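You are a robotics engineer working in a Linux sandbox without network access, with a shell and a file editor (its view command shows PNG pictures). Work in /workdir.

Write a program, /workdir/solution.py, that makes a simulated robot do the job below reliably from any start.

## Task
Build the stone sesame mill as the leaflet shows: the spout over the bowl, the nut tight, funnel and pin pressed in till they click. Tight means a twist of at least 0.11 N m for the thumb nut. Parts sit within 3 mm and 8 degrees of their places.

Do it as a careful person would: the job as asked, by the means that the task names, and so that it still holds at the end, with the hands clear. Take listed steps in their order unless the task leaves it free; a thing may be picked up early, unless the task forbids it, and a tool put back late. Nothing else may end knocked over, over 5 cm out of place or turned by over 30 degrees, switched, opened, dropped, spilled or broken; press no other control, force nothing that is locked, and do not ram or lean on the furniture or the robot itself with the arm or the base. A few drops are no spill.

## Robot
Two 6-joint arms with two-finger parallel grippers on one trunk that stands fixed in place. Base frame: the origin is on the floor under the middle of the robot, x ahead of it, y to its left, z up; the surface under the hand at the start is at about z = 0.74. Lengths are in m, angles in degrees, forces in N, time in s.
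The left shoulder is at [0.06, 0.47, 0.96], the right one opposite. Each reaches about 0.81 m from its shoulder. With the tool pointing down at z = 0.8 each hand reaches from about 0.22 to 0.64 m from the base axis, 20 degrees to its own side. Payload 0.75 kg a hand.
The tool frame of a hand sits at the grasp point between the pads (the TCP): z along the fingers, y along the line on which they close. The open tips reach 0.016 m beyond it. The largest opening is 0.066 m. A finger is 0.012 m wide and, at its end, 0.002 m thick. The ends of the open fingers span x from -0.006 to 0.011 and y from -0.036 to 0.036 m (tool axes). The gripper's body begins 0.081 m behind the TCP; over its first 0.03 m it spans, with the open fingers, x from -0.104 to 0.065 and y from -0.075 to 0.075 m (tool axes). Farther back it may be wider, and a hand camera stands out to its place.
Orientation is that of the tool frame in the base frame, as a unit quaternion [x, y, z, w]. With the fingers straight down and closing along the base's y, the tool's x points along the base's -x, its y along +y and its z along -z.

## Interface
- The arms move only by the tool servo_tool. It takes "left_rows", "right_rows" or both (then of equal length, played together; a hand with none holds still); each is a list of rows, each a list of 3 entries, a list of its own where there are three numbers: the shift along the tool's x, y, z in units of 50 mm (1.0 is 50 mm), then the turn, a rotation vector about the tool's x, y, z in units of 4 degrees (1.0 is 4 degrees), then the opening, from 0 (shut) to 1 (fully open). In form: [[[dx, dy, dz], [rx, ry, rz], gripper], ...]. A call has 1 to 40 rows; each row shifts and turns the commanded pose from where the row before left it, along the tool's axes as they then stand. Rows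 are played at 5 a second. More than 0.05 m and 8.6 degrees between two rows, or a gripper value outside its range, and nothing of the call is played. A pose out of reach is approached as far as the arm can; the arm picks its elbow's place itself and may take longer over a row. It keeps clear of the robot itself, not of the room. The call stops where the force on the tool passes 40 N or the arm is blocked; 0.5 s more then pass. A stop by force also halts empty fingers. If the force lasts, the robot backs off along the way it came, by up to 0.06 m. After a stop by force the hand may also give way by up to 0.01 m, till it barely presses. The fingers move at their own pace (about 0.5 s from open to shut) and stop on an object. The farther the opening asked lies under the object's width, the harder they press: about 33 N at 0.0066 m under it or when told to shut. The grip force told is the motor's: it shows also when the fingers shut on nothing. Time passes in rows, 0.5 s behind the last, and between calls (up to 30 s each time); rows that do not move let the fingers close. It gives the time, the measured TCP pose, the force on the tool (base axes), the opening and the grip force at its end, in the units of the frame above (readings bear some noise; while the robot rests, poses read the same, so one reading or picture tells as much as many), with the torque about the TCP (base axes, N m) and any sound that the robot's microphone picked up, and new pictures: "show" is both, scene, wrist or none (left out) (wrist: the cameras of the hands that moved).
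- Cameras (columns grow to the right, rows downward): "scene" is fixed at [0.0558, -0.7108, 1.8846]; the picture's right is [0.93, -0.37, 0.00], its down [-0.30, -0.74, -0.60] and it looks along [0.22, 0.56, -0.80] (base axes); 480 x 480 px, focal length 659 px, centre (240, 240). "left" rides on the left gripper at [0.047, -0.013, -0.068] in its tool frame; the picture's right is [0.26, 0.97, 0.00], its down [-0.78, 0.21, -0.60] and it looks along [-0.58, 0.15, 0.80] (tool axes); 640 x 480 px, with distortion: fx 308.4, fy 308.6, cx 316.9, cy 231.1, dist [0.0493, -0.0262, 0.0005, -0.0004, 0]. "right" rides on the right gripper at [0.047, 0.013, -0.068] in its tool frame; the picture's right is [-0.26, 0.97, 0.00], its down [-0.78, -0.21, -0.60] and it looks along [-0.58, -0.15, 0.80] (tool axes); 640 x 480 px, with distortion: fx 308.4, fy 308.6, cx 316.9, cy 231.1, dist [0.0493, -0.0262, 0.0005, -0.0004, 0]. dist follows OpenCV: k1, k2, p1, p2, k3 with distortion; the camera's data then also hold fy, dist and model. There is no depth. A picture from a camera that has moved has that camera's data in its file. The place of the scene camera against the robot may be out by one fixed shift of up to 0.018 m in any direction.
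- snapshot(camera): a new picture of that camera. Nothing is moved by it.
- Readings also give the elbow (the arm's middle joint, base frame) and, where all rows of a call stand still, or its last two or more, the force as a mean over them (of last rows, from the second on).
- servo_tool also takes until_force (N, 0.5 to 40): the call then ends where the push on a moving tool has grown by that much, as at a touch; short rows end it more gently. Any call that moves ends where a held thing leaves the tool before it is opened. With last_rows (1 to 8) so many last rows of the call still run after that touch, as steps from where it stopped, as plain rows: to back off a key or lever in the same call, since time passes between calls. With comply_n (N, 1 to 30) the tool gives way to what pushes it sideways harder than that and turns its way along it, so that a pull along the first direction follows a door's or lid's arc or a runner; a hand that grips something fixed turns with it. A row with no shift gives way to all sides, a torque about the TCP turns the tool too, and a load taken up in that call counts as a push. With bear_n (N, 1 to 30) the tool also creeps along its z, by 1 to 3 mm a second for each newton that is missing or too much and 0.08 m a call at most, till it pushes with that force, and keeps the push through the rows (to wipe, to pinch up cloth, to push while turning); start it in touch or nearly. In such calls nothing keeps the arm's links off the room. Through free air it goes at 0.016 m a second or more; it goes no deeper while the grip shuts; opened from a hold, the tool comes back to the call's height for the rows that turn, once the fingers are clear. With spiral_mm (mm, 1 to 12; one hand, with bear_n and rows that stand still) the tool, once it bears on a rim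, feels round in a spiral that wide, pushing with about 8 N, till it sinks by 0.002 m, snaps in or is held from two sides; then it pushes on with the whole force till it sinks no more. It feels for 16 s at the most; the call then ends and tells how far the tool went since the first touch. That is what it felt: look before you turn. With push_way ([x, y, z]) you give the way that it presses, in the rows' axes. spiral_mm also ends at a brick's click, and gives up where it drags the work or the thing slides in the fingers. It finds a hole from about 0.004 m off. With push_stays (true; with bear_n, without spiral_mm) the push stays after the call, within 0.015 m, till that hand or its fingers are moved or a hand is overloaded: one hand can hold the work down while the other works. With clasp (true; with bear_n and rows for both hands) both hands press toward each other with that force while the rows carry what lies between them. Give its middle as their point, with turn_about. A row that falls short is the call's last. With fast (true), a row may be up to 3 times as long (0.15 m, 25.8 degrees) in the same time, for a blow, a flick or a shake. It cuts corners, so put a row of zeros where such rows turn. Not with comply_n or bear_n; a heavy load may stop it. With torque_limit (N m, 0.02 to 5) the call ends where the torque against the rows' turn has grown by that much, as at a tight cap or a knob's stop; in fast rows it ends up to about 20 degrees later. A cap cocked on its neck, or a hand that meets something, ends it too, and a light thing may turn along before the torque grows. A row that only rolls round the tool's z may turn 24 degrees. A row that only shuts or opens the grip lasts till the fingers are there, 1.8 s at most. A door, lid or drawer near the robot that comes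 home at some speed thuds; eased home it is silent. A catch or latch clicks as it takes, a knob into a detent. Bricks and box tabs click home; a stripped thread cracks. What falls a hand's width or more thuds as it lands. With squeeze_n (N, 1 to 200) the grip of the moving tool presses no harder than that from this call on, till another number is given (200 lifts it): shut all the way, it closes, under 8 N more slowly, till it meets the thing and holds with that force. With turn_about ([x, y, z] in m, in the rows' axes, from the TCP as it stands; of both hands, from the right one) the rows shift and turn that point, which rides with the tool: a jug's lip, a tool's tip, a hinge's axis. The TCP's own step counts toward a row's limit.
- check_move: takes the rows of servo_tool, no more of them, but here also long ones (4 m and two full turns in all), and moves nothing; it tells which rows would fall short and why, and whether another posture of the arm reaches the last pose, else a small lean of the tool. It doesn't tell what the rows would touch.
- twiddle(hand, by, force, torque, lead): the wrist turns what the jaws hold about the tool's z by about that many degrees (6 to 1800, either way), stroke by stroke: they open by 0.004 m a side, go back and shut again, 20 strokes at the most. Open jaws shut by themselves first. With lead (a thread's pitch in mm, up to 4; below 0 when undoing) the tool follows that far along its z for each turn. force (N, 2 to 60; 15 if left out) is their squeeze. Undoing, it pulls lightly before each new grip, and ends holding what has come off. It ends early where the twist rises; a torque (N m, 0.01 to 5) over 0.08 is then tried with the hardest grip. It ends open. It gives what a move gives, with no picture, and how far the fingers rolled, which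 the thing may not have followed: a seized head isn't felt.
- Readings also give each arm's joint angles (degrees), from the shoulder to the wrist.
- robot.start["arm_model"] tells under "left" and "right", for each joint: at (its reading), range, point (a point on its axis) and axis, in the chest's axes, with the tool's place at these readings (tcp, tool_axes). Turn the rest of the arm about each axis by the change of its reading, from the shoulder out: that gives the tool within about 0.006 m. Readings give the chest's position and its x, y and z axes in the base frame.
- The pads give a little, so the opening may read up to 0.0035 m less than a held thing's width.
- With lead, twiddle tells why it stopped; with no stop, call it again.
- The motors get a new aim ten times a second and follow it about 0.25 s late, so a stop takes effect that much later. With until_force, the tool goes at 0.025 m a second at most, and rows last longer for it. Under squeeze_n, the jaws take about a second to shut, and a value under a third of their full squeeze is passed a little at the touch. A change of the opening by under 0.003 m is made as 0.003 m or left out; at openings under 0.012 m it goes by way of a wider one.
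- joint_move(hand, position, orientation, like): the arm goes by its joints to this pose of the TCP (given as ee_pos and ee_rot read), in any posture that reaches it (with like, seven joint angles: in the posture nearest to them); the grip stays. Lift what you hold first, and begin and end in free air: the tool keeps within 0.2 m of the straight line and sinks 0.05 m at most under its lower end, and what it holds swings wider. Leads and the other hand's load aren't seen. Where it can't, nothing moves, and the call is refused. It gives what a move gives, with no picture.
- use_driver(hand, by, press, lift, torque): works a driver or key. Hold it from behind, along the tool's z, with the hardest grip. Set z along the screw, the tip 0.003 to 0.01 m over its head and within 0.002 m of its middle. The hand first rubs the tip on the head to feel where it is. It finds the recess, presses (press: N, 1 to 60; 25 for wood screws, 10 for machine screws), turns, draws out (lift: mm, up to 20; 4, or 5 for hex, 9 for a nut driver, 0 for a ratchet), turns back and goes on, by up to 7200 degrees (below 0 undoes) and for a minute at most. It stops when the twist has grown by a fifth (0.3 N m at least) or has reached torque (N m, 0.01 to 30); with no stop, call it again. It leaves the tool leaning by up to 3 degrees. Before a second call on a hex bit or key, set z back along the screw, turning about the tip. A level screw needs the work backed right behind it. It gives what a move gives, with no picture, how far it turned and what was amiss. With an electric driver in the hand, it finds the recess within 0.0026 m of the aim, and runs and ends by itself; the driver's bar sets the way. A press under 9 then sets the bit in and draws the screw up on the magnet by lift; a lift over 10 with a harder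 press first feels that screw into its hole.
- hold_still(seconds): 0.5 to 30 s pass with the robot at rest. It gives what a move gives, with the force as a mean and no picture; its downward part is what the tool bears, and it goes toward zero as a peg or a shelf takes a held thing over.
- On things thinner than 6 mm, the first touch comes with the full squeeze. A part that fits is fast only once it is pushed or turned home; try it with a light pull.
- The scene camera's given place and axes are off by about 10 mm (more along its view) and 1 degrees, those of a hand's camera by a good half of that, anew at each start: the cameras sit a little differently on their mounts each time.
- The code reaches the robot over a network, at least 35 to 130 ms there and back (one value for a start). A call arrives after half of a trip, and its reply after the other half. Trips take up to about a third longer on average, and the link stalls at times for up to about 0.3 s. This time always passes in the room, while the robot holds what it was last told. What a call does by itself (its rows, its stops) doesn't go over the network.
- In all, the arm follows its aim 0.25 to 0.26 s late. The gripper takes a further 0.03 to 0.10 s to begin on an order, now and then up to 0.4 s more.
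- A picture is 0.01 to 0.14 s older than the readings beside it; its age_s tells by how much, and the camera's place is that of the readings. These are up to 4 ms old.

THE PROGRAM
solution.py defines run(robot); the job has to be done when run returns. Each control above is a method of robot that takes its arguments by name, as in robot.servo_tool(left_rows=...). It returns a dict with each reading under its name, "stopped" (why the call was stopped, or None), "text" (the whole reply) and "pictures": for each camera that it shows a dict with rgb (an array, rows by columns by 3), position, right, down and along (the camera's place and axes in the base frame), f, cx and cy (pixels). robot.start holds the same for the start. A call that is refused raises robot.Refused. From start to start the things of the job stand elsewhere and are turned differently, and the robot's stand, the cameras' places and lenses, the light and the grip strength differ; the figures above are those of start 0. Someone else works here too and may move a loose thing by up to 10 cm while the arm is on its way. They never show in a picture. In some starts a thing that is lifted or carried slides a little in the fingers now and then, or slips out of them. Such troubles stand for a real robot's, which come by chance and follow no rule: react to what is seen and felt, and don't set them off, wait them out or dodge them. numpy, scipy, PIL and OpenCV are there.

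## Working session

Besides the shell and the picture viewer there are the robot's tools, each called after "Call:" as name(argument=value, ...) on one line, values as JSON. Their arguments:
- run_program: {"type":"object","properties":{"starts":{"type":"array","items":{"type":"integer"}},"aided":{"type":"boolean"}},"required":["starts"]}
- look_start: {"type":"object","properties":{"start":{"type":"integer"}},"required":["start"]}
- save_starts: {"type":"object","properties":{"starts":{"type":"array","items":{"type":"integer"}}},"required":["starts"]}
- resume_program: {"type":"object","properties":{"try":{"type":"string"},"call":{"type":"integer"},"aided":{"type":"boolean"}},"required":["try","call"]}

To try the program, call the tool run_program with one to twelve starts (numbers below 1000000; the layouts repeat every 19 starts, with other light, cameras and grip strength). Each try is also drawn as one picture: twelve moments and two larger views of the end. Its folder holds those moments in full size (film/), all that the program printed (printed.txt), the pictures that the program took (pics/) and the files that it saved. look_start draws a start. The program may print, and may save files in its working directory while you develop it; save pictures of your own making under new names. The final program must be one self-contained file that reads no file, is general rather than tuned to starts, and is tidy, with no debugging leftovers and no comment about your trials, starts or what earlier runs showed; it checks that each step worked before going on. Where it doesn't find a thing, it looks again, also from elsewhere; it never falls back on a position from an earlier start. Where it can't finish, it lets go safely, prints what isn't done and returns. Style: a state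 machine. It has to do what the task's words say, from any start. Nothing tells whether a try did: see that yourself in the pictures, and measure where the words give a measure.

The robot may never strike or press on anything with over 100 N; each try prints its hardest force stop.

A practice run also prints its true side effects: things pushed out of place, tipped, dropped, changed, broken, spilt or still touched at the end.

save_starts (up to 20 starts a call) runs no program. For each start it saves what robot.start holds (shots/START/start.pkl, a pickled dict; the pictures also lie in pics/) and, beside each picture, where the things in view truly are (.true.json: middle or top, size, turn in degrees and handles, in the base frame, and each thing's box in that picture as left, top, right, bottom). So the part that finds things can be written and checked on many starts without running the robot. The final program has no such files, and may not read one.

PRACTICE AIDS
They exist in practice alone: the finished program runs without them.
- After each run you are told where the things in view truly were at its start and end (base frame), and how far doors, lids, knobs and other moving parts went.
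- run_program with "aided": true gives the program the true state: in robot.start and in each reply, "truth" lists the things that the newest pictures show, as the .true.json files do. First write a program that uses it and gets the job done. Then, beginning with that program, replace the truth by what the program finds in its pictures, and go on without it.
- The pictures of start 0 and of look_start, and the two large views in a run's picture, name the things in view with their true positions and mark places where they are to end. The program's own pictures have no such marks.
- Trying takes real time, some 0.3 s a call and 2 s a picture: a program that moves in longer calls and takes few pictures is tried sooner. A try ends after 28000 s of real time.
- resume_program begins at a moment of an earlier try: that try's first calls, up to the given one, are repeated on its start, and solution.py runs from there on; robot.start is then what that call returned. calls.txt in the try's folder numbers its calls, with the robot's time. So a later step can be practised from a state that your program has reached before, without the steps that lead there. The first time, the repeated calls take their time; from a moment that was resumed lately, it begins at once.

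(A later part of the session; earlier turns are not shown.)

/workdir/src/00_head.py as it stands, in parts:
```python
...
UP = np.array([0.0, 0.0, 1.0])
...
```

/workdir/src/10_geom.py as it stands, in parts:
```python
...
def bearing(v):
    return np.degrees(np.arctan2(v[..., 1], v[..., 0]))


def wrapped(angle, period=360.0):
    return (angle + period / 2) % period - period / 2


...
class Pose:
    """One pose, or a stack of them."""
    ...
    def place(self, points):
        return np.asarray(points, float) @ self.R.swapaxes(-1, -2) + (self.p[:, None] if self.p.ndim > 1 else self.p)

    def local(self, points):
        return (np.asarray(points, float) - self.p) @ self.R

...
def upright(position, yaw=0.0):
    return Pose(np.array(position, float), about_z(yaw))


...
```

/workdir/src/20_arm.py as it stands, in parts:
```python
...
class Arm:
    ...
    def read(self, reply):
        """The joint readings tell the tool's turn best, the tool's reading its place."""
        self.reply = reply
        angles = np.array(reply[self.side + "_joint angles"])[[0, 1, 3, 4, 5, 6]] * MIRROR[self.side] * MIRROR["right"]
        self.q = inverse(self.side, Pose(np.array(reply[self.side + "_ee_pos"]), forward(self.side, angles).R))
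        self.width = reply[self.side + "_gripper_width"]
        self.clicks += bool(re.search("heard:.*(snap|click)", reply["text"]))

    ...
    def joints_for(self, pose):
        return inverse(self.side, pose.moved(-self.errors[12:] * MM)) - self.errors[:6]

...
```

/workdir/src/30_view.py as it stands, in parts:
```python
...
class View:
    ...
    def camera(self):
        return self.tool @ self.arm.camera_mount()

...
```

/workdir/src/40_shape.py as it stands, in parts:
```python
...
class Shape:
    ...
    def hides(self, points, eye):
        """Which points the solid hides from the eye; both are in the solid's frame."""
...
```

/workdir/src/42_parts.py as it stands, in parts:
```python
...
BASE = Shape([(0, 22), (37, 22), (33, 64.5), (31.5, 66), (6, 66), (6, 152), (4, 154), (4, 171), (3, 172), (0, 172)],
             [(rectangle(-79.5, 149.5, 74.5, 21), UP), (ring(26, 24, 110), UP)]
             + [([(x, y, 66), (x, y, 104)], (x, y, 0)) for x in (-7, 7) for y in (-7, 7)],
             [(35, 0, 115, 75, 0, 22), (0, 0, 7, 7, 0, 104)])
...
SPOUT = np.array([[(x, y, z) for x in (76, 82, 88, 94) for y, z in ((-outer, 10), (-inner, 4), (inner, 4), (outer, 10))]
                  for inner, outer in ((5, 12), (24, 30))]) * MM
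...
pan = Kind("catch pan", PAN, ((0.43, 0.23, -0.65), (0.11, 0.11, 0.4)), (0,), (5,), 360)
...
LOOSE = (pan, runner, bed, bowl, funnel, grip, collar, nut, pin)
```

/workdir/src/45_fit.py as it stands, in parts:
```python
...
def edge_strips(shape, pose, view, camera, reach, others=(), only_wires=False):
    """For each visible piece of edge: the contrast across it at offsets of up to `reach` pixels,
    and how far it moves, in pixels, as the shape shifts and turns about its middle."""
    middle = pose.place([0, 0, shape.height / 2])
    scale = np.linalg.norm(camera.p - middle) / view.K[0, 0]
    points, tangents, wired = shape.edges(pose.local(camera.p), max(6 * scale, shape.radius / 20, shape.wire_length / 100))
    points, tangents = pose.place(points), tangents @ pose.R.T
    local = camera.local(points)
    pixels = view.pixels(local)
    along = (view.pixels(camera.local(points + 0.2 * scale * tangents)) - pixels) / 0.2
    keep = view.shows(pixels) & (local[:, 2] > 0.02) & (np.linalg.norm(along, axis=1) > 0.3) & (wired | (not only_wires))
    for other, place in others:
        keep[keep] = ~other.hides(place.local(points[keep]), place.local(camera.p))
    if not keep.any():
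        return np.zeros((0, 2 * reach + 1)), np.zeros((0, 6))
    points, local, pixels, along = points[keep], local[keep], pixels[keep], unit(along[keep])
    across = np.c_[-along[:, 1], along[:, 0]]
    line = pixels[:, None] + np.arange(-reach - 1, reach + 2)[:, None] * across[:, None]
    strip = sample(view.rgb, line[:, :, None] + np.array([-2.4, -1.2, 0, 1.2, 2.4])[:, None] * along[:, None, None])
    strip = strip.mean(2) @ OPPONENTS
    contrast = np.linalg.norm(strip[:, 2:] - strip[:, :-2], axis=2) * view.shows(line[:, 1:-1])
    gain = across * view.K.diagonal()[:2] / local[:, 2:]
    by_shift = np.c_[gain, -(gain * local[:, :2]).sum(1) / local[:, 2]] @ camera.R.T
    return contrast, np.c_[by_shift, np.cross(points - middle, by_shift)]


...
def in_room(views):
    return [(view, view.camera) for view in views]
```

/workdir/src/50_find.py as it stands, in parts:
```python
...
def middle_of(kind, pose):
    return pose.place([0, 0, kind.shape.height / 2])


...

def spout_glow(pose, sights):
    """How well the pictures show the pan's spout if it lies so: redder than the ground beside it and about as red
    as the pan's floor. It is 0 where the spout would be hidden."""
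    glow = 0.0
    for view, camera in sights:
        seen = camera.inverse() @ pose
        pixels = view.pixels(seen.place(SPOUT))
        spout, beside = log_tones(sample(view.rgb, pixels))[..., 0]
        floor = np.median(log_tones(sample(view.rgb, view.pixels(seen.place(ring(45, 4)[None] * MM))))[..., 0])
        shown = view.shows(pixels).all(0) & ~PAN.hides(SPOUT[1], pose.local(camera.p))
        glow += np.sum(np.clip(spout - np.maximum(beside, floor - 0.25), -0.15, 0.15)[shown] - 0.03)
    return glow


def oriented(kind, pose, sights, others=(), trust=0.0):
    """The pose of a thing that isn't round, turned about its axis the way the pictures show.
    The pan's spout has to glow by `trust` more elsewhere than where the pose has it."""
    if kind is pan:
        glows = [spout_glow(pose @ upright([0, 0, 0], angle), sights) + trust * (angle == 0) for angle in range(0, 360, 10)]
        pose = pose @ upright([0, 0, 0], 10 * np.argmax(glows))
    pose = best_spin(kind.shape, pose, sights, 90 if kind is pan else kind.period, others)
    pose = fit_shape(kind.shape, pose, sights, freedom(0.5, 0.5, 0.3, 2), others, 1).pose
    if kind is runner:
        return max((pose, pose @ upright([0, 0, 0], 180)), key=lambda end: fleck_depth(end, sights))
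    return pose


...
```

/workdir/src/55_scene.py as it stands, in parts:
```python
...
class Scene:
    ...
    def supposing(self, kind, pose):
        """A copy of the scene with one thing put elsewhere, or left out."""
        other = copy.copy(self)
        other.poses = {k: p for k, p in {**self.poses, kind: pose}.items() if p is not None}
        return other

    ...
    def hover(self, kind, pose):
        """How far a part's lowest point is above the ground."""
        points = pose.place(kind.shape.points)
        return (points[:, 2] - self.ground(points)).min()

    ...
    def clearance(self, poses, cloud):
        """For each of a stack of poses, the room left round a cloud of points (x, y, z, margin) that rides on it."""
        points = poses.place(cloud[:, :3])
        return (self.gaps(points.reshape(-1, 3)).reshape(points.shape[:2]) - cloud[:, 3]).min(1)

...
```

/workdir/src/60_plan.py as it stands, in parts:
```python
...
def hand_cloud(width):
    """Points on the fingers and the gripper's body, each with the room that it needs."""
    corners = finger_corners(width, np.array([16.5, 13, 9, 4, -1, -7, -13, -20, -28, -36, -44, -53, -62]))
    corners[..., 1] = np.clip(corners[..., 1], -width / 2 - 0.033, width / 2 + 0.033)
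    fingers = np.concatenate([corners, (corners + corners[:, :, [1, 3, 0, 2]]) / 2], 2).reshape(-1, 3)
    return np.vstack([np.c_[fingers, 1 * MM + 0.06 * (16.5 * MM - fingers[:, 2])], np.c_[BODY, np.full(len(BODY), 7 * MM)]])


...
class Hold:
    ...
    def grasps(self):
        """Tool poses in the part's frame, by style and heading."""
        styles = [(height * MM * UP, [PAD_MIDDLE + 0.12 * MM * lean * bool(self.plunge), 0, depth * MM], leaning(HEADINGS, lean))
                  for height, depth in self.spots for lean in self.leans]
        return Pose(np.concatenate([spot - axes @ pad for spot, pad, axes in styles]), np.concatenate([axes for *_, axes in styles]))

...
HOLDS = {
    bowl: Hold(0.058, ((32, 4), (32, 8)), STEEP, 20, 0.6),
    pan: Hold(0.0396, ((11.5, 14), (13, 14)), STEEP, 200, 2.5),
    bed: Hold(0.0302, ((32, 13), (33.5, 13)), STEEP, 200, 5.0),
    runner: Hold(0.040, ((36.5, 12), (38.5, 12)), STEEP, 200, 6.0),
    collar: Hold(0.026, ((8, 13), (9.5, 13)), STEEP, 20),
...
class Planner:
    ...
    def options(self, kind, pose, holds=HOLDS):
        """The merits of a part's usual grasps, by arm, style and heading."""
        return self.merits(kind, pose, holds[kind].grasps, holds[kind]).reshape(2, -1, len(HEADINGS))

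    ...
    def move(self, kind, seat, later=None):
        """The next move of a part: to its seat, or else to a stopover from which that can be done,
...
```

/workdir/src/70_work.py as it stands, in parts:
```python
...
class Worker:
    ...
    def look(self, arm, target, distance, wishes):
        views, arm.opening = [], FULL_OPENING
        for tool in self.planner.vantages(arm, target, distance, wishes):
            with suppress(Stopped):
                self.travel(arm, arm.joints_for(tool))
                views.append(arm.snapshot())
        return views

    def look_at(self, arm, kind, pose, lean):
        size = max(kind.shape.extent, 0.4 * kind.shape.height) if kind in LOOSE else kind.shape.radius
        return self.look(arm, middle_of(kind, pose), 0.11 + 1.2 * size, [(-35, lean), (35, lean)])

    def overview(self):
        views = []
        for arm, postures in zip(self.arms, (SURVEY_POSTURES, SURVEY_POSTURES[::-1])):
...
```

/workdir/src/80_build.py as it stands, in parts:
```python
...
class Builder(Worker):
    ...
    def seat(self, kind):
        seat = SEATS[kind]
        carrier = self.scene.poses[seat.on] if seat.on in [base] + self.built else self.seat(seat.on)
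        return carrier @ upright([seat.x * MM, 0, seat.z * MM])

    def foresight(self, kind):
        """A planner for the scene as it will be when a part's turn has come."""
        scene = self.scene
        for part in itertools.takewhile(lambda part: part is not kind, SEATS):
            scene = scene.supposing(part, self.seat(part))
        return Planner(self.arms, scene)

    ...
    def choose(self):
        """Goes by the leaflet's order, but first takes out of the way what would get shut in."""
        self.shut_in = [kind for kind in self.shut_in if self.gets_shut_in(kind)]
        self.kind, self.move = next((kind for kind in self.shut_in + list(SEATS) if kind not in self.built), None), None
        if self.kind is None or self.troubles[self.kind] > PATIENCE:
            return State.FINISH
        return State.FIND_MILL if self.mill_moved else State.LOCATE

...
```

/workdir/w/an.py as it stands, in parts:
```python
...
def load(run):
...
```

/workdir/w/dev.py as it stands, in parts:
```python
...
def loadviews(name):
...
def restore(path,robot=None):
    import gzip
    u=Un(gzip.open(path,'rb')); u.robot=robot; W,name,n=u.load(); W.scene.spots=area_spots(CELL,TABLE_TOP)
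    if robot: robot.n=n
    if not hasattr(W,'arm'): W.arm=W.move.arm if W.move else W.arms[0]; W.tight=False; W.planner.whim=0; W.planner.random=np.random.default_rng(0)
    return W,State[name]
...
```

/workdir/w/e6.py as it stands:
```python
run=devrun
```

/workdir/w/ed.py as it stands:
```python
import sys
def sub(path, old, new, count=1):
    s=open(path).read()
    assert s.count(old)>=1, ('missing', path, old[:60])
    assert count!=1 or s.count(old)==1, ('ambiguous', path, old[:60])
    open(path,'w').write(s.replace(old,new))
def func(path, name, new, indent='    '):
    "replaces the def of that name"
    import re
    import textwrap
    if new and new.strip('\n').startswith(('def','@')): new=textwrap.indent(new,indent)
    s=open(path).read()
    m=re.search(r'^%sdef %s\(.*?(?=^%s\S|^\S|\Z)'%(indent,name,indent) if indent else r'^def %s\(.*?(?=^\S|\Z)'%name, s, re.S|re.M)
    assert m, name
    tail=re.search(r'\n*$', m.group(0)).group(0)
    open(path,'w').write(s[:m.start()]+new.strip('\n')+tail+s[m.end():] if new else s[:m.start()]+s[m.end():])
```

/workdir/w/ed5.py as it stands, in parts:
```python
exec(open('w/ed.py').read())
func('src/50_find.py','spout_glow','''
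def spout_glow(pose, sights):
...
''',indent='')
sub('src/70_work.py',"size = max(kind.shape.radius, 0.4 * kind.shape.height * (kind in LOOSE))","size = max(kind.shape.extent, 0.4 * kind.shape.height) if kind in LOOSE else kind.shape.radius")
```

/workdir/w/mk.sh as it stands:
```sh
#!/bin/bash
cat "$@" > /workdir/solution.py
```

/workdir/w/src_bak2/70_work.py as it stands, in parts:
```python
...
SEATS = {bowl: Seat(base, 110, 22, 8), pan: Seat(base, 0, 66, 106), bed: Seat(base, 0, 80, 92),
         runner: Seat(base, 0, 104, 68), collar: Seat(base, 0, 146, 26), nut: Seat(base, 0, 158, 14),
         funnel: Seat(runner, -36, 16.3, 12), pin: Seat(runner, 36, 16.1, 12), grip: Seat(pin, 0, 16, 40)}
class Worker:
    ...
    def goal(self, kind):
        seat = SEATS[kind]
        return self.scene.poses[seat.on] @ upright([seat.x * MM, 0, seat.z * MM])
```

View /workdir/w/t0.png

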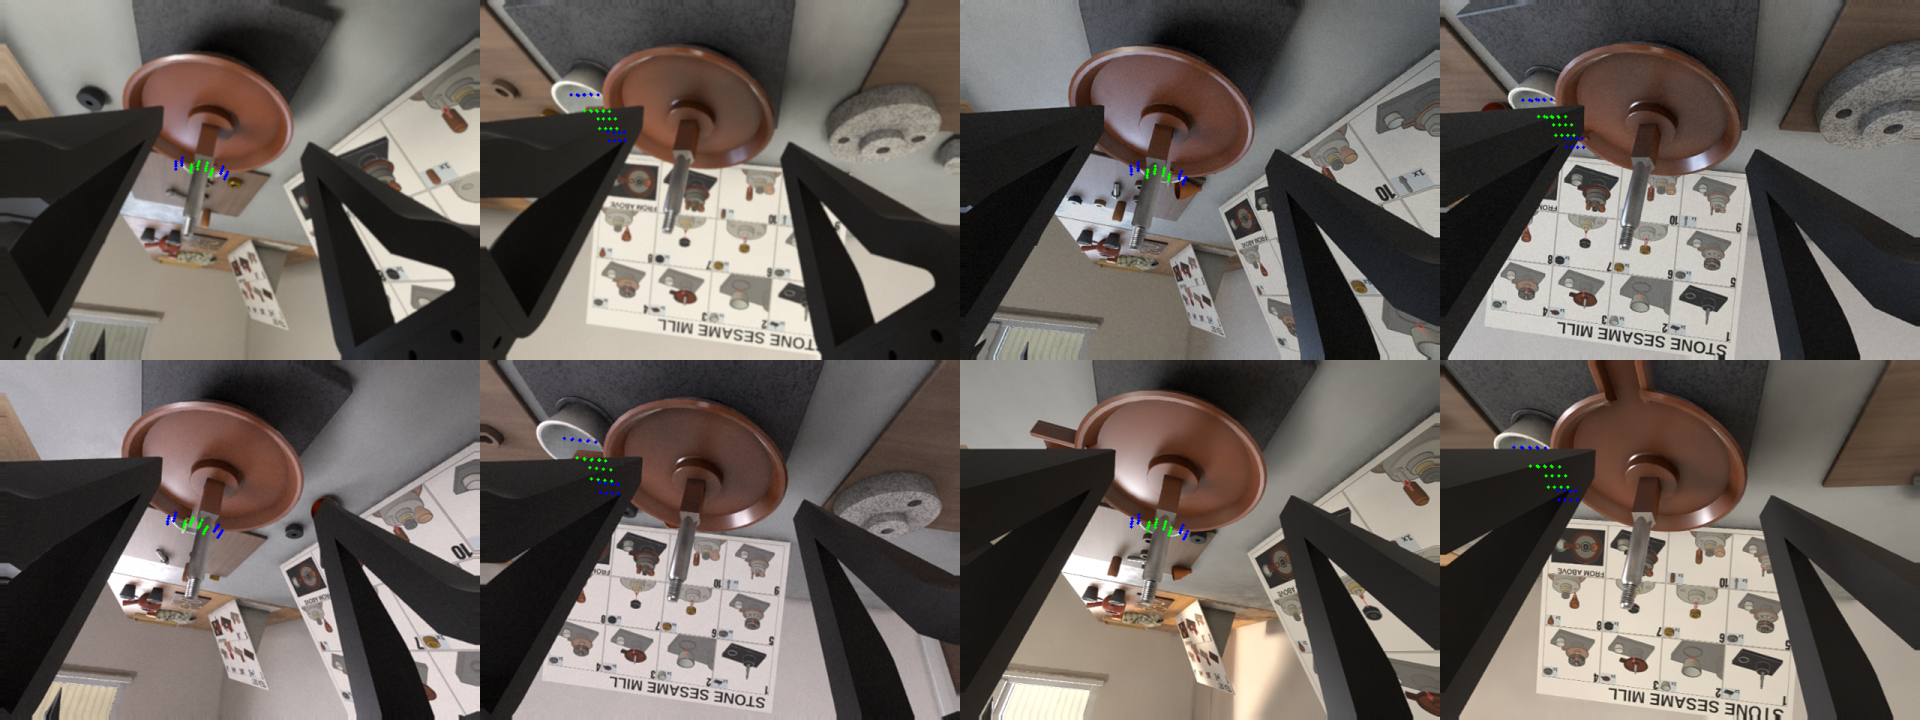

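```bash
cd /workdir; cat > w/ed6.py <<'E'
exec(open('w/ed.py').read())
F='src/50_find.py'
sub(F,'def spout_glow(pose, sights):','def spout_glow(pose, sights, others=()):')
sub(F,'''        glow += np.sum(np.clip(spout - np.maximum''','''        for other, place in others:
            shown &= ~other.hides(place.local(pose.place(SPOUT[0])), place.local(camera.p))
        glow += np.sum(np.clip(spout - np.maximum''')
sub(F,'''        glows = [spout_glow(pose @ upright([0, 0, 0], angle), sights) + trust * (angle == 0) for angle in range(0, 360, 10)]
        pose = pose @ upright([0, 0, 0], 10 * np.argmax(glows))
''','''        ends = [pose @ upright([0, 0, 0], angle) for angle in range(0, 360, 4)]
        pose = max(ends, key=lambda end: spout_glow(end, sights, others) + trust * (end is ends[0]))
''')
func('src/70_work.py','look_at','''
def look_at(self, arm, kind, pose, lean):
    size = max(kind.shape.extent, 0.4 * kind.shape.height) if kind in LOOSE else kind.shape.radius
    views = self.look(arm, middle_of(kind, pose), 0.11 + 1.2 * size, [(-35, lean), (35, lean)])
    return views + (self.look(arm, pose.place(SPOUT.mean((0, 1))), 0.19, [(0, 0)]) if kind is pan else [])
''')
E
python w/ed6.py; cat > w/t21.py <<'E'
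exec(open('/workdir/w/L.py').read())
for r in sorted(glob.glob('runs/03[03]_start*')):
    try: arms,V,D=loadviews(r+'/v.pkl')
    except Exception as e: continue
    ks=[k for k in D['keep'] if k[0]==pan.name and len(k[2])==2]; out=[]
    for k in ks[:1]+ks[-1:]:
        pose=Pose(*k[1]); views=in_room([V[i] for i in k[2]]); on=pose.p[2]>.79
        oth=[(BASE,pose@upright([0,0,-.066]))] if on else []
        t=time.time(); o=oriented(pan,pose@upright([0,0,0],0 if on else 37),views,oth,1.0*on)
        g=np.array([spout_glow(pose@upright([0,0,0],a),views,oth) for a in range(0,360,5)])
        out.append('%s true %.1f false %.1f -> %d'%('mill' if on else 'table',g[0],g[6:-5].max(),wrapped(bearing(o.R[:,0])-bearing(pose.R[:,0]))))
    print(r[5:],out,'%.1fs'%(time.time()-t))
E
OMP_NUM_THREADS=1 python w/t21.py;  OMP_NUM_THREADS=1 python - <<'E'
exec(open('w/L.py').read())
for r in ('033_start54','029_start35','033_start53'):
    ck=sorted(glob.glob(f'runs/{r}/ck/*_CHOOSE_.pkl'))[0]; W,_=restore(ck); W.shut_in=list(SEATS)
    t=time.time(); print(W.choose(),[k.name for k in W.shut_in],time.time()-t)
    if W.shut_in:
        m=W.planner.move(W.kind,W.seat(W.kind),W.foresight(W.kind)); print(m.worth,m.arm.side,m.goal.p,m.to_seat,W.planner.options(W.kind,W.scene.poses[W.kind]).max(),time.time()-t)
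E
```

```text
030_start38 ['table true 2.5 false 0.0 -> 0', 'mill true 1.4 false 0.8 -> 2'] 0.2s
030_start39 ['table true 2.6 false 0.1 -> 0', 'mill true 0.7 false 0.0 -> 0'] 0.2s
030_start40 ['table true 2.6 false 0.2 -> 0', 'mill true 0.5 false 0.9 -> 0'] 0.2s
030_start41 ['table true 1.8 false 0.1 -> 2', 'mill true 0.1 false 0.7 -> 0'] 0.2s
030_start42 ['table true 2.4 false -0.2 -> 0', 'mill true 1.3 false 0.4 -> 0'] 0.2s
030_start43 ['table true 2.3 false 0.3 -> 0', 'mill true 2.3 false -0.2 -> 0'] 0.2s
030_start44 ['table true 1.1 false 0.2 -> 0', 'mill true 2.0 false 0.7 -> 0'] 0.2s
030_start45 ['table true 1.9 false 0.1 -> 0', 'mill true 1.0 false 0.5 -> 0'] 0.2s
030_start46 ['table true 2.2 false 0.4 -> 0', 'mill true 1.9 false 0.5 -> 0'] 0.2s
030_start47 ['table true 2.3 false -0.1 -> 0', 'mill true -0.6 false 0.0 -> 0'] 0.2s
030_start48 ['table true 2.2 false 0.2 -> 0', 'mill true 1.4 false 0.4 -> 0'] 0.2s
030_start49 ['table true 2.3 false 0.1 -> 0', 'mill true 1.1 false 1.1 -> 2'] 0.2s
033_start50 ['table true 1.8 false 0.2 -> 0', 'mill true 1.2 false 0.3 -> 0'] 0.2s
033_start51 ['table true 2.2 false 0.2 -> 0', 'mill true 0.7 false -0.0 -> 0'] 0.2s
033_start52 [] 0.6s
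033_start53 ['table true 0.0 false 1.9 -> -91', 'mill true -0.4 false 1.1 -> -87'] 0.2s
033_start54 ['table true 1.9 false 0.3 -> -2', 'mill true 0.8 false 0.3 -> 0'] 0.2s
033_start55 ['table true 2.4 false 0.0 -> 0', 'mill true 3.2 false 0.2 -> -1'] 0.2s
033_start56 [] 0.5s
033_start57 ['table true 2.5 false -0.0 -> 0', 'mill true 2.5 false 1.0 -> 0'] 0.2s
033_start58 ['table true 2.1 false 0.2 -> 0', 'mill true 0.2 false 0.4 -> 0'] 0.2s
033_start59 ['table true 2.7 false 0.3 -> 2', 'mill true 1.0 false 1.0 -> 0'] 0.2s
033_start60 ['table true 1.9 false -0.1 -> 0', 'mill true -0.6 false 0.4 -> 2'] 0.2s
033_start62 ['table true 2.2 false 0.1 -> 0', 'mill true 1.3 false 0.0 -> 0'] 0.2s
State.LOCATE ['funnel'] 4.558241367340088
4.115171408392026 left [0.2913 0.092  0.7455] False 1.615171408392026 16.996427297592163
State.LOCATE ['funnel'] 4.581924676895142
4.093961914464098 left [0.2933 0.092  0.7452] False 1.5939619144640984 16.61477017402649
State.LOCATE [] 5.168907880783081
```

```bash
cd /workdir; sed -n 100,131p src/10_geom.py; OMP_NUM_THREADS=1 python - <<'E'
exec(open('w/L.py').read())
W,_=restore(sorted(glob.glob('runs/033_start54/ck/*_CHOOSE_.pkl'))[0]); P=W.planner; S=W.scene
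W2,_=restore('runs/033_start54/ck/547_PLAN_funnel.pkl')
for pose in (S.poses[funnel],W2.scene.poses[funnel]):
    print(pose.p,pose.axis,S.hover(funnel,pose))
    o=P.options(funnel,pose); hold=HOLDS[funnel]; arm=W.arms[0]; there=S.supposing(funnel,pose); wide=hand_cloud(hold.opening)
    for k in np.argsort(-o[0].ravel())[:6]:
        t=pose@hold.grasps[k]; print('  ',round(o[0].ravel()[k],2),hold.leans[k//36%len(hold.leans)],k//36//len(hold.leans),k%36*10,arm.joints_for(t).round(1),[round(1e3*there.clearance(Pose(t.p[None]+l*UP,t.R[None]),wide)[0],1) for l in (0,.01,.025)])
import pickle
print(pickle.load(open('shots/0/start.pkl','rb'))['arm_model']['left'] if os.path.exists('shots/0/start.pkl') else '')
E
```

```text
SHOULDER = {"left": np.array([0.06, 0.47, 0.96]), "right": np.array([0.06, -0.47, 0.96])}
UPPER_ARM, FOREARM, HAND = 0.3059, 0.3000, 0.1997
JOINT_LOW = np.array([-120.0, -70.0, 17.0, -160.0, 14.0, -168.0])
JOINT_HIGH = np.array([120.0, 78.0, 158.0, 160.0, 120.0, 168.0])


def forward(side, q):
    waist, lift, bend, roll, pitch, spin = q.T
    upper, lower = about_z(waist) @ about_y(lift), about_z(waist) @ about_y(lift + bend)
    tool = lower @ about_z(roll) @ about_y(pitch) @ about_z(spin)
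    return Pose(SHOULDER[side] + UPPER_ARM * upper[..., 2] + FOREARM * lower[..., 2] + HAND * tool[..., 2], tool)


def inverse(side, pose):
    x, y, z = (pose.p - HAND * pose.axis - SHOULDER[side]).T
    bend = np.arccos(np.clip((x * x + y * y + z * z - UPPER_ARM ** 2 - FOREARM ** 2) / (2 * UPPER_ARM * FOREARM), -1, 1))
    lift = np.arctan2(np.hypot(x, y), z) - np.arctan2(FOREARM * np.sin(bend), UPPER_ARM + FOREARM * np.cos(bend))
    waist = np.arctan2(y, x)
    rest = about_y(-np.degrees(lift + bend)) @ about_z(-np.degrees(waist)) @ pose.R
    return np.degrees([waist, lift, bend, np.arctan2(rest[..., 1, 2], rest[..., 0, 2]),
                       np.arccos(np.clip(rest[..., 2, 2], -1, 1)), np.arctan2(rest[..., 2, 1], -rest[..., 2, 0])]).T


def jacobian(side, q):
    """Shift (m) and turn (radians) of the tool for one radian of each joint, a row for each joint."""
    pose, nudged = forward(side, q), forward(side, q + np.degrees(1e-5) * np.eye(6))
    return np.c_[nudged.p - pose.p, np.radians(turn_of(nudged.R @ pose.R.T))] / 1e-5


def joint_margin(q):
    """Degrees to the nearest limit, singular wrist or stretched elbow."""
    return np.minimum(q - JOINT_LOW, JOINT_HIGH - q).min(-1)
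[0.5874 0.0349 0.7509] [ 0.9405 -0.0508  0.336 ] 0.005814971410026071
   1.62 100 1 330 [-35.1  76.7  34.6 -20.   30.1 -16.6] [np.float64(4.3), np.float64(0.2), np.float64(0.8)]
   1.55 115 1 350 [-44.   77.3  35.1  40.8  31.7 -70.8] [np.float64(0.3), np.float64(2.8), np.float64(4.2)]
   1.22 100 2 330 [-35.   77.3  33.1 -19.6  31.  -17. ] [np.float64(4.3), np.float64(0.0), np.float64(0.8)]
   -9.0 -110 2 280 [-52.4 107.5   0.3  98.8 125.1 150.7] [np.float64(-88.3), np.float64(-78.3), np.float64(-63.3)]
   -9.0 -110 2 290 [-51.3 109.5   0.3 108.3 128.2 157.9] [np.float64(-116.6), np.float64(-106.6), np.float64(-91.6)]
   -9.0 -110 2 300 [-50.1 111.5   0.3 118.6 130.3 165.8] [np.float64(-143.9), np.float64(-133.9), np.float64(-118.9)]
[0.6467 0.0254 0.7465] [-0.9018  0.2917  0.3188] 0.0008289169012476449
   2.27 -36 2 200 [-39.   73.7  39.9   4.   28.1 -37.4] [np.float64(4.3), np.float64(1.4), np.float64(5.8)]
   2.23 -36 2 190 [-40.9  75.8  34.4  14.5  35.1 -39.7] [np.float64(2.3), np.float64(3.1), np.float64(8.3)]
   2.18 -36 1 200 [-38.9  74.6  38.4   3.8  28.8 -37.2] [np.float64(3.4), np.float64(1.2), np.float64(3.7)]
   2.1 -41 2 200 [-38.   76.5  32.3  -1.9  37.2 -31.7] [np.float64(4.3), np.float64(1.6), np.float64(6.4)]
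   1.95 -36 1 190 [-40.8  76.8  32.6  14.2  35.9 -39.2] [np.float64(1.4), np.float64(3.0), np.float64(6.9)]
   1.9 -41 2 210 [-36.   74.5  38.4 -15.7  30.5 -25.8] [np.float64(1.4), np.float64(0.5), np.float64(3.4)]
{'at': [41.86, 12.24, 0.0, 81.87, -0.01, 86.8, 41.65], 'range': [[-175.0, 175.0], [-104.0, 70.0], [0.0, 0.0], [2.0, 178.0], [-175.0, 175.0], [-105.0, 126.0], [-175.0, 175.0]], 'point': [[0.06, 0.47, -0.048], [0.06, 0.47, 0.0], [0.06, 0.47, 0.0], [0.1507, 0.3887, 0.2806], [0.2993, 0.2556, 0.2662], [0.3736, 0.1891, 0.2591], [0.3724, 0.1902, 0.1543]], 'axis': [[0.0, 0.0, -1.0], [0.6673, 0.7448, 0.0], [0.0, 0.0, 0.0], [0.6673, 0.7448, 0.0], [-0.7429, 0.6656, 0.0716], [0.6673, 0.7448, 0.0001], [0.0118, -0.0107, 0.9999]], 'slides': [False, False, False, False, False, False, False], 'tcp': [0.3713, 0.1912, 0.0594], 'tool_axes': [[-0.9999, 0.0028, 0.011], [0.0029, 0.9999, 0.0107], [-0.011, 0.0107, -0.9999]]}
```

```bash
cd /workdir; w/mk.sh src/*.py w/dev.py w/e6.py; python -c "import solution"; cat w/resume.txt
```

```text
(no output)
```

Call:
run_program(starts=[69,70,71,72,73,74,75,76,77,78,79,81], aided=true)

```text
start 69: the program ran to its end; ended at 1214 s after 639 calls; force stops 0; side effects: none; picture: runs/034_start69/film.png
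truly, at the start (base frame, m): mill base middle [0.477, 0.052, 0.826], turned -89.0 degrees; sesame bowl middle [0.324, 0.019, 0.757], turned -104.0 degrees; catch pan middle [0.4, 0.365, 0.756], turned -100.0 degrees; furrowed millstone middle [0.586, 0.396, 0.766], turned -45.0 degrees; runner stone middle [0.514, 0.271, 0.769], turned -100.0 degrees; brass collar middle [0.358, -0.391, 0.746], turned -106.0 degrees; wooden grip middle [0.456, -0.288, 0.771], turned 35.0 degrees; thumb nut middle [0.299, -0.094, 0.748], turned -122.0 degrees; copper funnel middle [0.607, -0.231, 0.756], turned -96.0 degrees; handle pin middle [0.418, -0.154, 0.756], turned 119.0 degrees; mill fittings board middle [0.455, -0.215, 0.751], turned -90.0 degrees; millstone board middle [0.45, 0.345, 0.744], turned -100.0 degrees
truly, at the end (base frame, m): mill base middle [0.477, 0.052, 0.826], turned -89.0 degrees; sesame bowl middle [0.477, -0.023, 0.779], turned -68.0 degrees; catch pan middle [0.476, 0.074, 0.814], turned -90.0 degrees; furrowed millstone middle [0.476, 0.088, 0.838], turned 1.0 degrees; runner stone middle [0.476, 0.088, 0.865], turned -89.0 degrees; brass collar middle [0.476, 0.088, 0.892], turned 52.0 degrees; wooden grip middle [0.475, 0.051, 0.899], turned 15.0 degrees; thumb nut middle [0.476, 0.087, 0.907], turned -109.0 degrees; copper funnel middle [0.476, 0.124, 0.882], turned -158.0 degrees; handle pin middle [0.476, 0.051, 0.888], turned -147.0 degrees; millstone board middle [0.45, 0.345, 0.744], turned -100.0 degrees; blue tea bowl middle [0.423, -0.638, 0.763], turned -90.0 degrees; mill fittings board middle [0.455, -0.215, 0.751], turned -90.0 degrees

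start 70: the program ran to its end; ended at 1189 s after 618 calls; force stops 0; side effects: none; picture: runs/034_start70/film.png
truly, at the start (base frame, m): mill base middle [0.498, 0.057, 0.826], turned -86.0 degrees; sesame bowl middle [0.385, -0.387, 0.757], turned -101.0 degrees; catch pan middle [0.453, 0.376, 0.756], turned -95.0 degrees; furrowed millstone middle [0.645, 0.425, 0.766], turned 119.0 degrees; runner stone middle [0.574, 0.291, 0.769], turned -95.0 degrees; brass collar middle [0.544, -0.096, 0.754], turned 79.0 degrees; wooden grip middle [0.494, -0.294, 0.771], turned -158.0 degrees; thumb nut middle [0.478, -0.406, 0.748], turned 147.0 degrees; copper funnel middle [0.426, -0.238, 0.76], turned -156.0 degrees; handle pin middle [0.494, -0.181, 0.756], turned -57.0 degrees; mill fittings board middle [0.505, -0.215, 0.751], turned -90.0 degrees; millstone board middle [0.504, 0.36, 0.744], turned -95.0 degrees
truly, at the end (base frame, m): mill base middle [0.497, 0.057, 0.826], turned -86.0 degrees; sesame bowl middle [0.502, -0.018, 0.779], turned -26.0 degrees; catch pan middle [0.496, 0.078, 0.814], turned -88.0 degrees; furrowed millstone middle [0.495, 0.092, 0.838], turned 93.0 degrees; runner stone middle [0.495, 0.092, 0.865], turned -87.0 degrees; brass collar middle [0.495, 0.092, 0.892], turned 51.0 degrees; wooden grip middle [0.497, 0.056, 0.899], turned -153.0 degrees; thumb nut middle [0.495, 0.092, 0.907], turned 149.0 degrees; copper funnel middle [0.493, 0.128, 0.882], turned -166.0 degrees; handle pin middle [0.497, 0.056, 0.888], turned 168.0 degrees; millstone board middle [0.504, 0.36, 0.744], turned -95.0 degrees; blue tea bowl middle [0.473, -0.638, 0.763], turned -90.0 degrees; mill fittings board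 middle [0.505, -0.215, 0.751], turned -90.0 degrees

start 71: the program ran to its end; ended at 1341 s after 740 calls; force stops 0; side effects: none; picture: runs/034_start71/film.png
truly, at the start (base frame, m): mill base middle [0.441, 0.077, 0.826], turned -168.0 degrees; sesame bowl middle [0.326, -0.329, 0.765], turned -43.0 degrees; catch pan middle [0.386, 0.355, 0.756], turned -89.0 degrees; furrowed millstone middle [0.57, 0.417, 0.766], turned -80.0 degrees; runner stone middle [0.515, 0.284, 0.769], turned -89.0 degrees; brass collar middle [0.29, -0.14, 0.75], turned 51.0 degrees; wooden grip middle [0.487, -0.292, 0.771], turned 35.0 degrees; thumb nut middle [0.431, -0.13, 0.756], turned -155.0 degrees; copper funnel middle [0.468, -0.408, 0.752], turned -46.0 degrees; handle pin middle [0.463, -0.191, 0.756], turned 53.0 degrees; mill fittings board middle [0.437, -0.222, 0.751], turned -88.0 degrees; millstone board middle [0.438, 0.345, 0.744], turned -89.0 degrees
truly, at the end (base frame, m): mill base middle [0.441, 0.077, 0.826], turned -168.0 degrees; sesame bowl middle [0.366, 0.06, 0.779], turned 99.0 degrees; catch pan middle [0.461, 0.082, 0.814], turned -168.0 degrees; furrowed millstone middle [0.475, 0.084, 0.838], turned -168.0 degrees; runner stone middle [0.475, 0.085, 0.865], turned -170.0 degrees; brass collar middle [0.475, 0.085, 0.892], turned -87.0 degrees; wooden grip middle [0.44, 0.079, 0.899], turned -17.0 degrees; thumb nut middle [0.475, 0.084, 0.907], turned 151.0 degrees; copper funnel middle [0.51, 0.091, 0.882], turned -7.0 degrees; handle pin middle [0.44, 0.079, 0.888], turned -171.0 degrees; millstone board middle [0.439, 0.345, 0.744], turned -89.0 degrees; mill fittings board middle [0.437, -0.222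, 0.751], turned -88.0 degrees; blue tea bowl middle [0.423, -0.638, 0.763], turned -90.0 degrees

start 72: the program ran to its end; ended at 852 s after 422 calls; force stops 0; side effects: none; picture: runs/034_start72/film.png
truly, at the start (base frame, m): mill base middle [0.496, -0.047, 0.826], turned -89.0 degrees; sesame bowl middle [0.408, -0.533, 0.757], turned -129.0 degrees; catch pan middle [0.359, 0.211, 0.756], turned 102.0 degrees; furrowed millstone middle [0.45, 0.431, 0.764], turned 128.0 degrees; runner stone middle [0.536, 0.283, 0.769], turned -87.0 degrees; brass collar middle [0.326, -0.314, 0.754], turned 50.0 degrees; wooden grip middle [0.424, -0.395, 0.771], turned -164.0 degrees; thumb nut middle [0.561, -0.197, 0.756], turned -101.0 degrees; copper funnel middle [0.573, -0.369, 0.76], turned -87.0 degrees; handle pin middle [0.473, -0.357, 0.756], turned -152.0 degrees; mill fittings board middle [0.455, -0.315, 0.751], turned -90.0 degrees; millstone board middle [0.434, 0.279, 0.744], turned -85.0 degrees
truly, at the end (base frame, m): mill base middle [0.496, -0.047, 0.826], turned -89.0 degrees; sesame bowl middle [0.496, -0.121, 0.779], turned -35.0 degrees; catch pan middle [0.5, 0.035, 0.835], turned -92.0 degrees; furrowed millstone middle [0.45, 0.431, 0.764], turned 128.0 degrees; runner stone middle [0.536, 0.283, 0.769], turned -87.0 degrees; brass collar middle [0.326, -0.314, 0.754], turned 50.0 degrees; wooden grip middle [0.424, -0.395, 0.771], turned -164.0 degrees; thumb nut middle [0.561, -0.197, 0.756], turned -101.0 degrees; copper funnel middle [0.573, -0.369, 0.76], turned -87.0 degrees; handle pin middle [0.473, -0.357, 0.756], turned -152.0 degrees; millstone board middle [0.434, 0.279, 0.744], turned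 -85.0 degrees; mill fittings board middle [0.455, -0.315, 0.751], turned -90.0 degrees
Not done: catch pan, furrowed stone, runner stone, brass collar, thumb nut, funnel, handle pin, wooden grip. The last trouble: the base isn't found.

start 73: the program ran to its end; ended at 1299 s after 693 calls; force stops 0; side effects: none; picture: runs/034_start73/film.png
truly, at the start (base frame, m): mill base middle [0.456, 0.057, 0.826], turned -91.0 degrees; sesame bowl middle [0.385, -0.414, 0.757], turned -145.0 degrees; catch pan middle [0.399, 0.395, 0.756], turned -94.0 degrees; furrowed millstone middle [0.571, 0.496, 0.766], turned -54.0 degrees; runner stone middle [0.539, 0.299, 0.769], turned -14.0 degrees; brass collar middle [0.56, -0.348, 0.751], turned 174.0 degrees; wooden grip middle [0.485, -0.297, 0.771], turned -90.0 degrees; thumb nut middle [0.612, -0.04, 0.748], turned -116.0 degrees; copper funnel middle [0.625, 0.031, 0.752], turned -107.0 degrees; handle pin middle [0.42, -0.27, 0.756], turned 117.0 degrees; millstone board middle [0.45, 0.38, 0.744], turned -94.0 degrees; mill fittings board middle [0.455, -0.215, 0.751], turned -90.0 degrees
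truly, at the end (base frame, m): mill base middle [0.456, 0.057, 0.826], turned -91.0 degrees; sesame bowl middle [0.453, -0.017, 0.779], turned -9.0 degrees; catch pan middle [0.456, 0.079, 0.814], turned -92.0 degrees; furrowed millstone middle [0.457, 0.092, 0.838], turned -93.0 degrees; runner stone middle [0.457, 0.093, 0.865], turned -91.0 degrees; brass collar middle [0.456, 0.093, 0.892], turned -59.0 degrees; wooden grip middle [0.456, 0.057, 0.899], turned -98.0 degrees; thumb nut middle [0.457, 0.092, 0.907], turned -124.0 degrees; copper funnel middle [0.458, 0.129, 0.882], turned -31.0 degrees; handle pin middle [0.456, 0.057, 0.888], turned 166.0 degrees; millstone board middle [0.45, 0.38, 0.744], turned -94.0 degrees; mill fittings board middle [0.455, -0.215, 0.751], turned -90.0 degrees

start 74: the program ran to its end; ended at 1288 s after 674 calls; force stops 0; side effects: none; picture: runs/034_start74/film.png
truly, at the start (base frame, m): mill base middle [0.449, 0.056, 0.826], turned 169.0 degrees; sesame bowl middle [0.571, -0.169, 0.765], turned -138.0 degrees; catch pan middle [0.352, 0.382, 0.756], turned -92.0 degrees; furrowed millstone middle [0.59, 0.438, 0.765], turned 102.0 degrees; runner stone middle [0.547, 0.306, 0.769], turned 87.0 degrees; brass collar middle [0.56, -0.346, 0.752], turned 69.0 degrees; wooden grip middle [0.466, -0.308, 0.771], turned 126.0 degrees; thumb nut middle [0.325, -0.38, 0.748], turned 171.0 degrees; copper funnel middle [0.5, -0.401, 0.752], turned -158.0 degrees; handle pin middle [0.457, -0.21, 0.756], turned -78.0 degrees; mill fittings board middle [0.455, -0.215, 0.751], turned -90.0 degrees; millstone board middle [0.446, 0.384, 0.744], turned -89.0 degrees
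truly, at the end (base frame, m): mill base middle [0.449, 0.056, 0.826], turned 169.0 degrees; sesame bowl middle [0.375, 0.07, 0.779], turned -84.0 degrees; catch pan middle [0.47, 0.052, 0.814], turned 169.0 degrees; furrowed millstone middle [0.483, 0.05, 0.838], turned 82.0 degrees; runner stone middle [0.483, 0.05, 0.865], turned 168.0 degrees; brass collar middle [0.483, 0.05, 0.892], turned -161.0 degrees; wooden grip middle [0.449, 0.058, 0.899], turned 86.0 degrees; thumb nut middle [0.483, 0.05, 0.907], turned -72.0 degrees; copper funnel middle [0.519, 0.043, 0.882], turned 72.0 degrees; handle pin middle [0.448, 0.057, 0.888], turned 169.0 degrees; millstone board middle [0.446, 0.384, 0.744], turned -89.0 degrees; mill fittings board middle [0.455, -0.215, 0.751], turned -90.0 degrees; blue tea bowl middle [0.423, -0.638, 0.763], turned -90.0 degrees

start 75: the program ran to its end; ended at 1336 s after 719 calls; force stops 0; side effects: none; picture: runs/034_start75/film.png
truly, at the start (base frame, m): mill base middle [0.506, -0.049, 0.826], turned -85.0 degrees; sesame bowl middle [0.358, -0.041, 0.757], turned 140.0 degrees; catch pan middle [0.393, 0.271, 0.756], turned -86.0 degrees; furrowed millstone middle [0.584, 0.382, 0.765], turned -88.0 degrees; runner stone middle [0.556, 0.208, 0.769], turned -1.0 degrees; brass collar middle [0.349, -0.517, 0.746], turned 124.0 degrees; wooden grip middle [0.485, -0.397, 0.771], turned -90.0 degrees; thumb nut middle [0.505, -0.223, 0.756], turned -157.0 degrees; copper funnel middle [0.529, -0.476, 0.752], turned -87.0 degrees; handle pin middle [0.491, -0.354, 0.756], turned -169.0 degrees; mill fittings board middle [0.455, -0.315, 0.751], turned -90.0 degrees; millstone board middle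 [0.446, 0.263, 0.744], turned -86.0 degrees
truly, at the end (base frame, m): mill base middle [0.506, -0.049, 0.826], turned -85.0 degrees; sesame bowl middle [0.512, -0.124, 0.779], turned -166.0 degrees; catch pan middle [0.504, -0.028, 0.814], turned -85.0 degrees; furrowed millstone middle [0.503, -0.014, 0.838], turned -178.0 degrees; runner stone middle [0.503, -0.014, 0.865], turned -85.0 degrees; brass collar middle [0.503, -0.014, 0.892], turned -74.0 degrees; wooden grip middle [0.507, -0.051, 0.899], turned -91.0 degrees; thumb nut middle [0.503, -0.014, 0.907], turned 160.0 degrees; copper funnel middle [0.499, 0.022, 0.882], turned -157.0 degrees; handle pin middle [0.506, -0.05, 0.888], turned -81.0 degrees; mill fittings board middle [0.455, -0.315, 0.751], turned -90.0 degrees; millstone board middle [0.446, 0.263, 0.744], turned -86.0 degrees

start 76: the program ran to its end; ended at 1492 s after 709 calls; force stops 0; side effects: mill grip is still touched; picture: runs/034_start76/film.png
truly, at the start (base frame, m): mill base middle [0.434, 0.054, 0.826], turned 173.0 degrees; sesame bowl middle [0.37, -0.089, 0.765], turned 14.0 degrees; catch pan middle [0.354, 0.315, 0.756], turned -83.0 degrees; furrowed millstone middle [0.513, 0.457, 0.765], turned -128.0 degrees; runner stone middle [0.54, 0.243, 0.769], turned 79.0 degrees; brass collar middle [0.296, -0.296, 0.754], turned 95.0 degrees; wooden grip middle [0.439, -0.284, 0.771], turned -93.0 degrees; thumb nut middle [0.466, -0.376, 0.748], turned 66.0 degrees; copper funnel middle [0.613, -0.073, 0.752], turned -142.0 degrees; handle pin middle [0.461, -0.153, 0.756], turned 61.0 degrees; mill fittings board middle [0.414, -0.2, 0.751], turned -93.0 degrees; millstone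 board middle [0.436, 0.315, 0.744], turned -89.0 degrees; sesame mill leaflet middle [0.75, 0.043, 0.873], turned -91.0 degrees
truly, at the end (base frame, m): mill base middle [0.442, 0.066, 0.826], turned 180.0 degrees; sesame bowl middle [0.366, 0.068, 0.779], turned 150.0 degrees; catch pan middle [0.463, 0.066, 0.814], turned 179.0 degrees; furrowed millstone middle [0.477, 0.066, 0.838], turned 92.0 degrees; runner stone middle [0.477, 0.065, 0.865], turned 100.0 degrees; brass collar middle [0.477, 0.065, 0.892], turned -12.0 degrees; thumb nut middle [0.477, 0.066, 0.907], turned 154.0 degrees; copper funnel middle [0.484, 0.03, 0.882], turned 27.0 degrees; handle pin middle [0.492, -0.08, 0.756], turned 96.0 degrees; mill fittings board middle [0.467, -0.176, 0.751], turned -89.0 degrees; sesame mill leaflet middle [0.75, 0.043, 0.873], turned -91.0 degrees; millstone board middle [0.436, 0.315, 0.744], turned -89.0 degrees
Not done: handle pin, wooden grip. The last trouble: the right arm was stopped: out of reach.

start 77: the program ran to its end; ended at 1328 s after 708 calls; force stops 0; side effects: none; picture: runs/034_start77/film.png
truly, at the start (base frame, m): mill base middle [0.512, -0.094, 0.826], turned -96.0 degrees; sesame bowl middle [0.583, -0.271, 0.765], turned 120.0 degrees; catch pan middle [0.413, 0.204, 0.756], turned 107.0 degrees; furrowed millstone middle [0.616, 0.358, 0.765], turned -82.0 degrees; runner stone middle [0.566, 0.157, 0.769], turned -86.0 degrees; brass collar middle [0.521, -0.591, 0.746], turned -111.0 degrees; wooden grip middle [0.489, -0.429, 0.771], turned 10.0 degrees; thumb nut middle [0.399, -0.543, 0.748], turned 174.0 degrees; copper funnel middle [0.499, -0.277, 0.76], turned 89.0 degrees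; handle pin middle [0.535, -0.377, 0.776], turned -90.0 degrees; millstone board middle [0.486, 0.214, 0.744], turned -86.0 degrees; mill fittings board middle [0.505, -0.365, 0.751], turned -90.0 degrees
truly, at the end (base frame, m): mill base middle [0.512, -0.094, 0.826], turned -96.0 degrees; sesame bowl middle [0.503, -0.169, 0.779], turned 82.0 degrees; catch pan middle [0.514, -0.073, 0.814], turned -96.0 degrees; furrowed millstone middle [0.515, -0.059, 0.838], turned 176.0 degrees; runner stone middle [0.516, -0.059, 0.865], turned -98.0 degrees; brass collar middle [0.516, -0.059, 0.892], turned 15.0 degrees; wooden grip middle [0.511, -0.095, 0.899], turned 8.0 degrees; thumb nut middle [0.516, -0.059, 0.907], turned 141.0 degrees; copper funnel middle [0.52, -0.023, 0.882], turned 174.0 degrees; handle pin middle [0.511, -0.095, 0.888], turned -92.0 degrees; mill fittings board middle [0.504, -0.365, 0.751], turned -90.0 degrees; millstone board middle [0.486, 0.214, 0.744], turned -86.0 degrees

start 78: the program ran to its end; ended at 1543 s after 857 calls; force stops 0; side effects: none; picture: runs/034_start78/film.png
truly, at the start (base frame, m): mill base middle [0.523, 0.019, 0.826], turned -94.0 degrees; sesame bowl middle [0.388, 0.13, 0.757], turned -83.0 degrees; catch pan middle [0.439, 0.331, 0.756], turned -91.0 degrees; furrowed millstone middle [0.609, 0.409, 0.766], turned -156.0 degrees; runner stone middle [0.566, 0.256, 0.769], turned -91.0 degrees; brass collar middle [0.365, -0.326, 0.754], turned -173.0 degrees; wooden grip middle [0.465, -0.35, 0.771], turned -155.0 degrees; thumb nut middle [0.348, 0.015, 0.748], turned -62.0 degrees; copper funnel middle [0.577, -0.16, 0.76], turned 136.0 degrees; handle pin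 middle [0.477, -0.297, 0.756], turned -136.0 degrees; mill fittings board middle [0.496, -0.274, 0.751], turned -89.0 degrees; millstone board middle [0.491, 0.319, 0.744], turned -91.0 degrees
truly, at the end (base frame, m): mill base middle [0.523, 0.019, 0.826], turned -94.0 degrees; sesame bowl middle [0.518, -0.055, 0.779], turned -140.0 degrees; catch pan middle [0.524, 0.04, 0.814], turned -93.0 degrees; furrowed millstone middle [0.525, 0.054, 0.838], turned 84.0 degrees; runner stone middle [0.525, 0.054, 0.865], turned -90.0 degrees; brass collar middle [0.525, 0.054, 0.892], turned -62.0 degrees; wooden grip middle [0.526, 0.018, 0.899], turned -154.0 degrees; thumb nut middle [0.525, 0.054, 0.907], turned -74.0 degrees; copper funnel middle [0.525, 0.09, 0.882], turned -23.0 degrees; handle pin middle [0.525, 0.018, 0.888], turned -169.0 degrees; millstone board middle [0.491, 0.319, 0.744], turned -91.0 degrees; mill fittings board middle [0.496, -0.274, 0.751], turned -89.0 degrees

start 79: the program ran to its end; ended at 1249 s after 657 calls; force stops 0; side effects: none; picture: runs/034_start79/film.png
truly, at the start (base frame, m): mill base middle [0.42, 0.008, 0.826], turned -89.0 degrees; sesame bowl middle [0.26, 0.041, 0.757], turned -34.0 degrees; catch pan middle [0.325, 0.344, 0.756], turned -91.0 degrees; furrowed millstone middle [0.533, 0.381, 0.764], turned -166.0 degrees; runner stone middle [0.491, 0.231, 0.769], turned 93.0 degrees; brass collar middle [0.484, -0.178, 0.754], turned 14.0 degrees; wooden grip middle [0.454, -0.367, 0.771], turned 6.0 degrees; thumb nut middle [0.272, -0.042, 0.748], turned 12.0 degrees; copper funnel middle [0.27, -0.095, 0.752], turned 47.0 degrees; handle pin middle [0.379, -0.287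, 0.756], turned -44.0 degrees; millstone board middle [0.376, 0.332, 0.744], turned -91.0 degrees; mill fittings board middle [0.405, -0.265, 0.751], turned -90.0 degrees; sesame mill leaflet middle [0.693, 0.034, 0.873], turned -96.0 degrees
truly, at the end (base frame, m): mill base middle [0.42, 0.008, 0.826], turned -89.0 degrees; sesame bowl middle [0.423, -0.068, 0.779], turned 20.0 degrees; catch pan middle [0.42, 0.029, 0.814], turned -88.0 degrees; furrowed millstone middle [0.42, 0.043, 0.838], turned 89.0 degrees; runner stone middle [0.42, 0.044, 0.865], turned -89.0 degrees; brass collar middle [0.42, 0.044, 0.892], turned 85.0 degrees; wooden grip middle [0.421, 0.009, 0.899], turned -1.0 degrees; thumb nut middle [0.42, 0.043, 0.907], turned 44.0 degrees; copper funnel middle [0.419, 0.08, 0.882], turned -176.0 degrees; handle pin middle [0.421, 0.008, 0.888], turned -120.0 degrees; millstone board middle [0.376, 0.332, 0.744], turned -91.0 degrees; mill fittings board middle [0.405, -0.265, 0.751], turned -90.0 degrees

start 81: the program ran to its end; ended at 1704 s after 873 calls; force stops 0; side effects: none; picture: runs/034_start81/film.png
truly, at the start (base frame, m): mill base middle [0.499, 0.062, 0.826], turned -113.0 degrees; sesame bowl middle [0.607, -0.211, 0.761], turned -47.0 degrees; catch pan middle [0.398, 0.376, 0.756], turned -77.0 degrees; furrowed millstone middle [0.535, 0.548, 0.764], turned -127.0 degrees; runner stone middle [0.54, 0.333, 0.769], turned -77.0 degrees; brass collar middle [0.315, -0.103, 0.752], turned 95.0 degrees; wooden grip middle [0.43, -0.311, 0.771], turned -170.0 degrees; thumb nut middle [0.425, -0.374, 0.748], turned 68.0 degrees; copper funnel middle [0.296, -0.018, 0.752], turned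 118.0 degrees; handle pin middle [0.434, -0.162, 0.756], turned -130.0 degrees; millstone board middle [0.452, 0.377, 0.744], turned -77.0 degrees; mill fittings board middle [0.455, -0.215, 0.751], turned -90.0 degrees
truly, at the end (base frame, m): mill base middle [0.499, 0.062, 0.826], turned -113.0 degrees; sesame bowl middle [0.471, -0.007, 0.779], turned -38.0 degrees; catch pan middle [0.507, 0.081, 0.814], turned -113.0 degrees; furrowed millstone middle [0.513, 0.094, 0.838], turned -111.0 degrees; runner stone middle [0.513, 0.095, 0.865], turned -115.0 degrees; brass collar middle [0.513, 0.095, 0.892], turned -160.0 degrees; wooden grip middle [0.5, 0.062, 0.9], turned 179.0 degrees; thumb nut middle [0.513, 0.094, 0.907], turned 39.0 degrees; copper funnel middle [0.528, 0.128, 0.882], turned -1.0 degrees; handle pin middle [0.499, 0.062, 0.889], turned 101.0 degrees; millstone board middle [0.452, 0.377, 0.744], turned -77.0 degrees; blue tea bowl middle [0.423, -0.638, 0.763], turned -90.0 degrees; mill fittings board middle [0.455, -0.215, 0.751], turned -90.0 degrees
```

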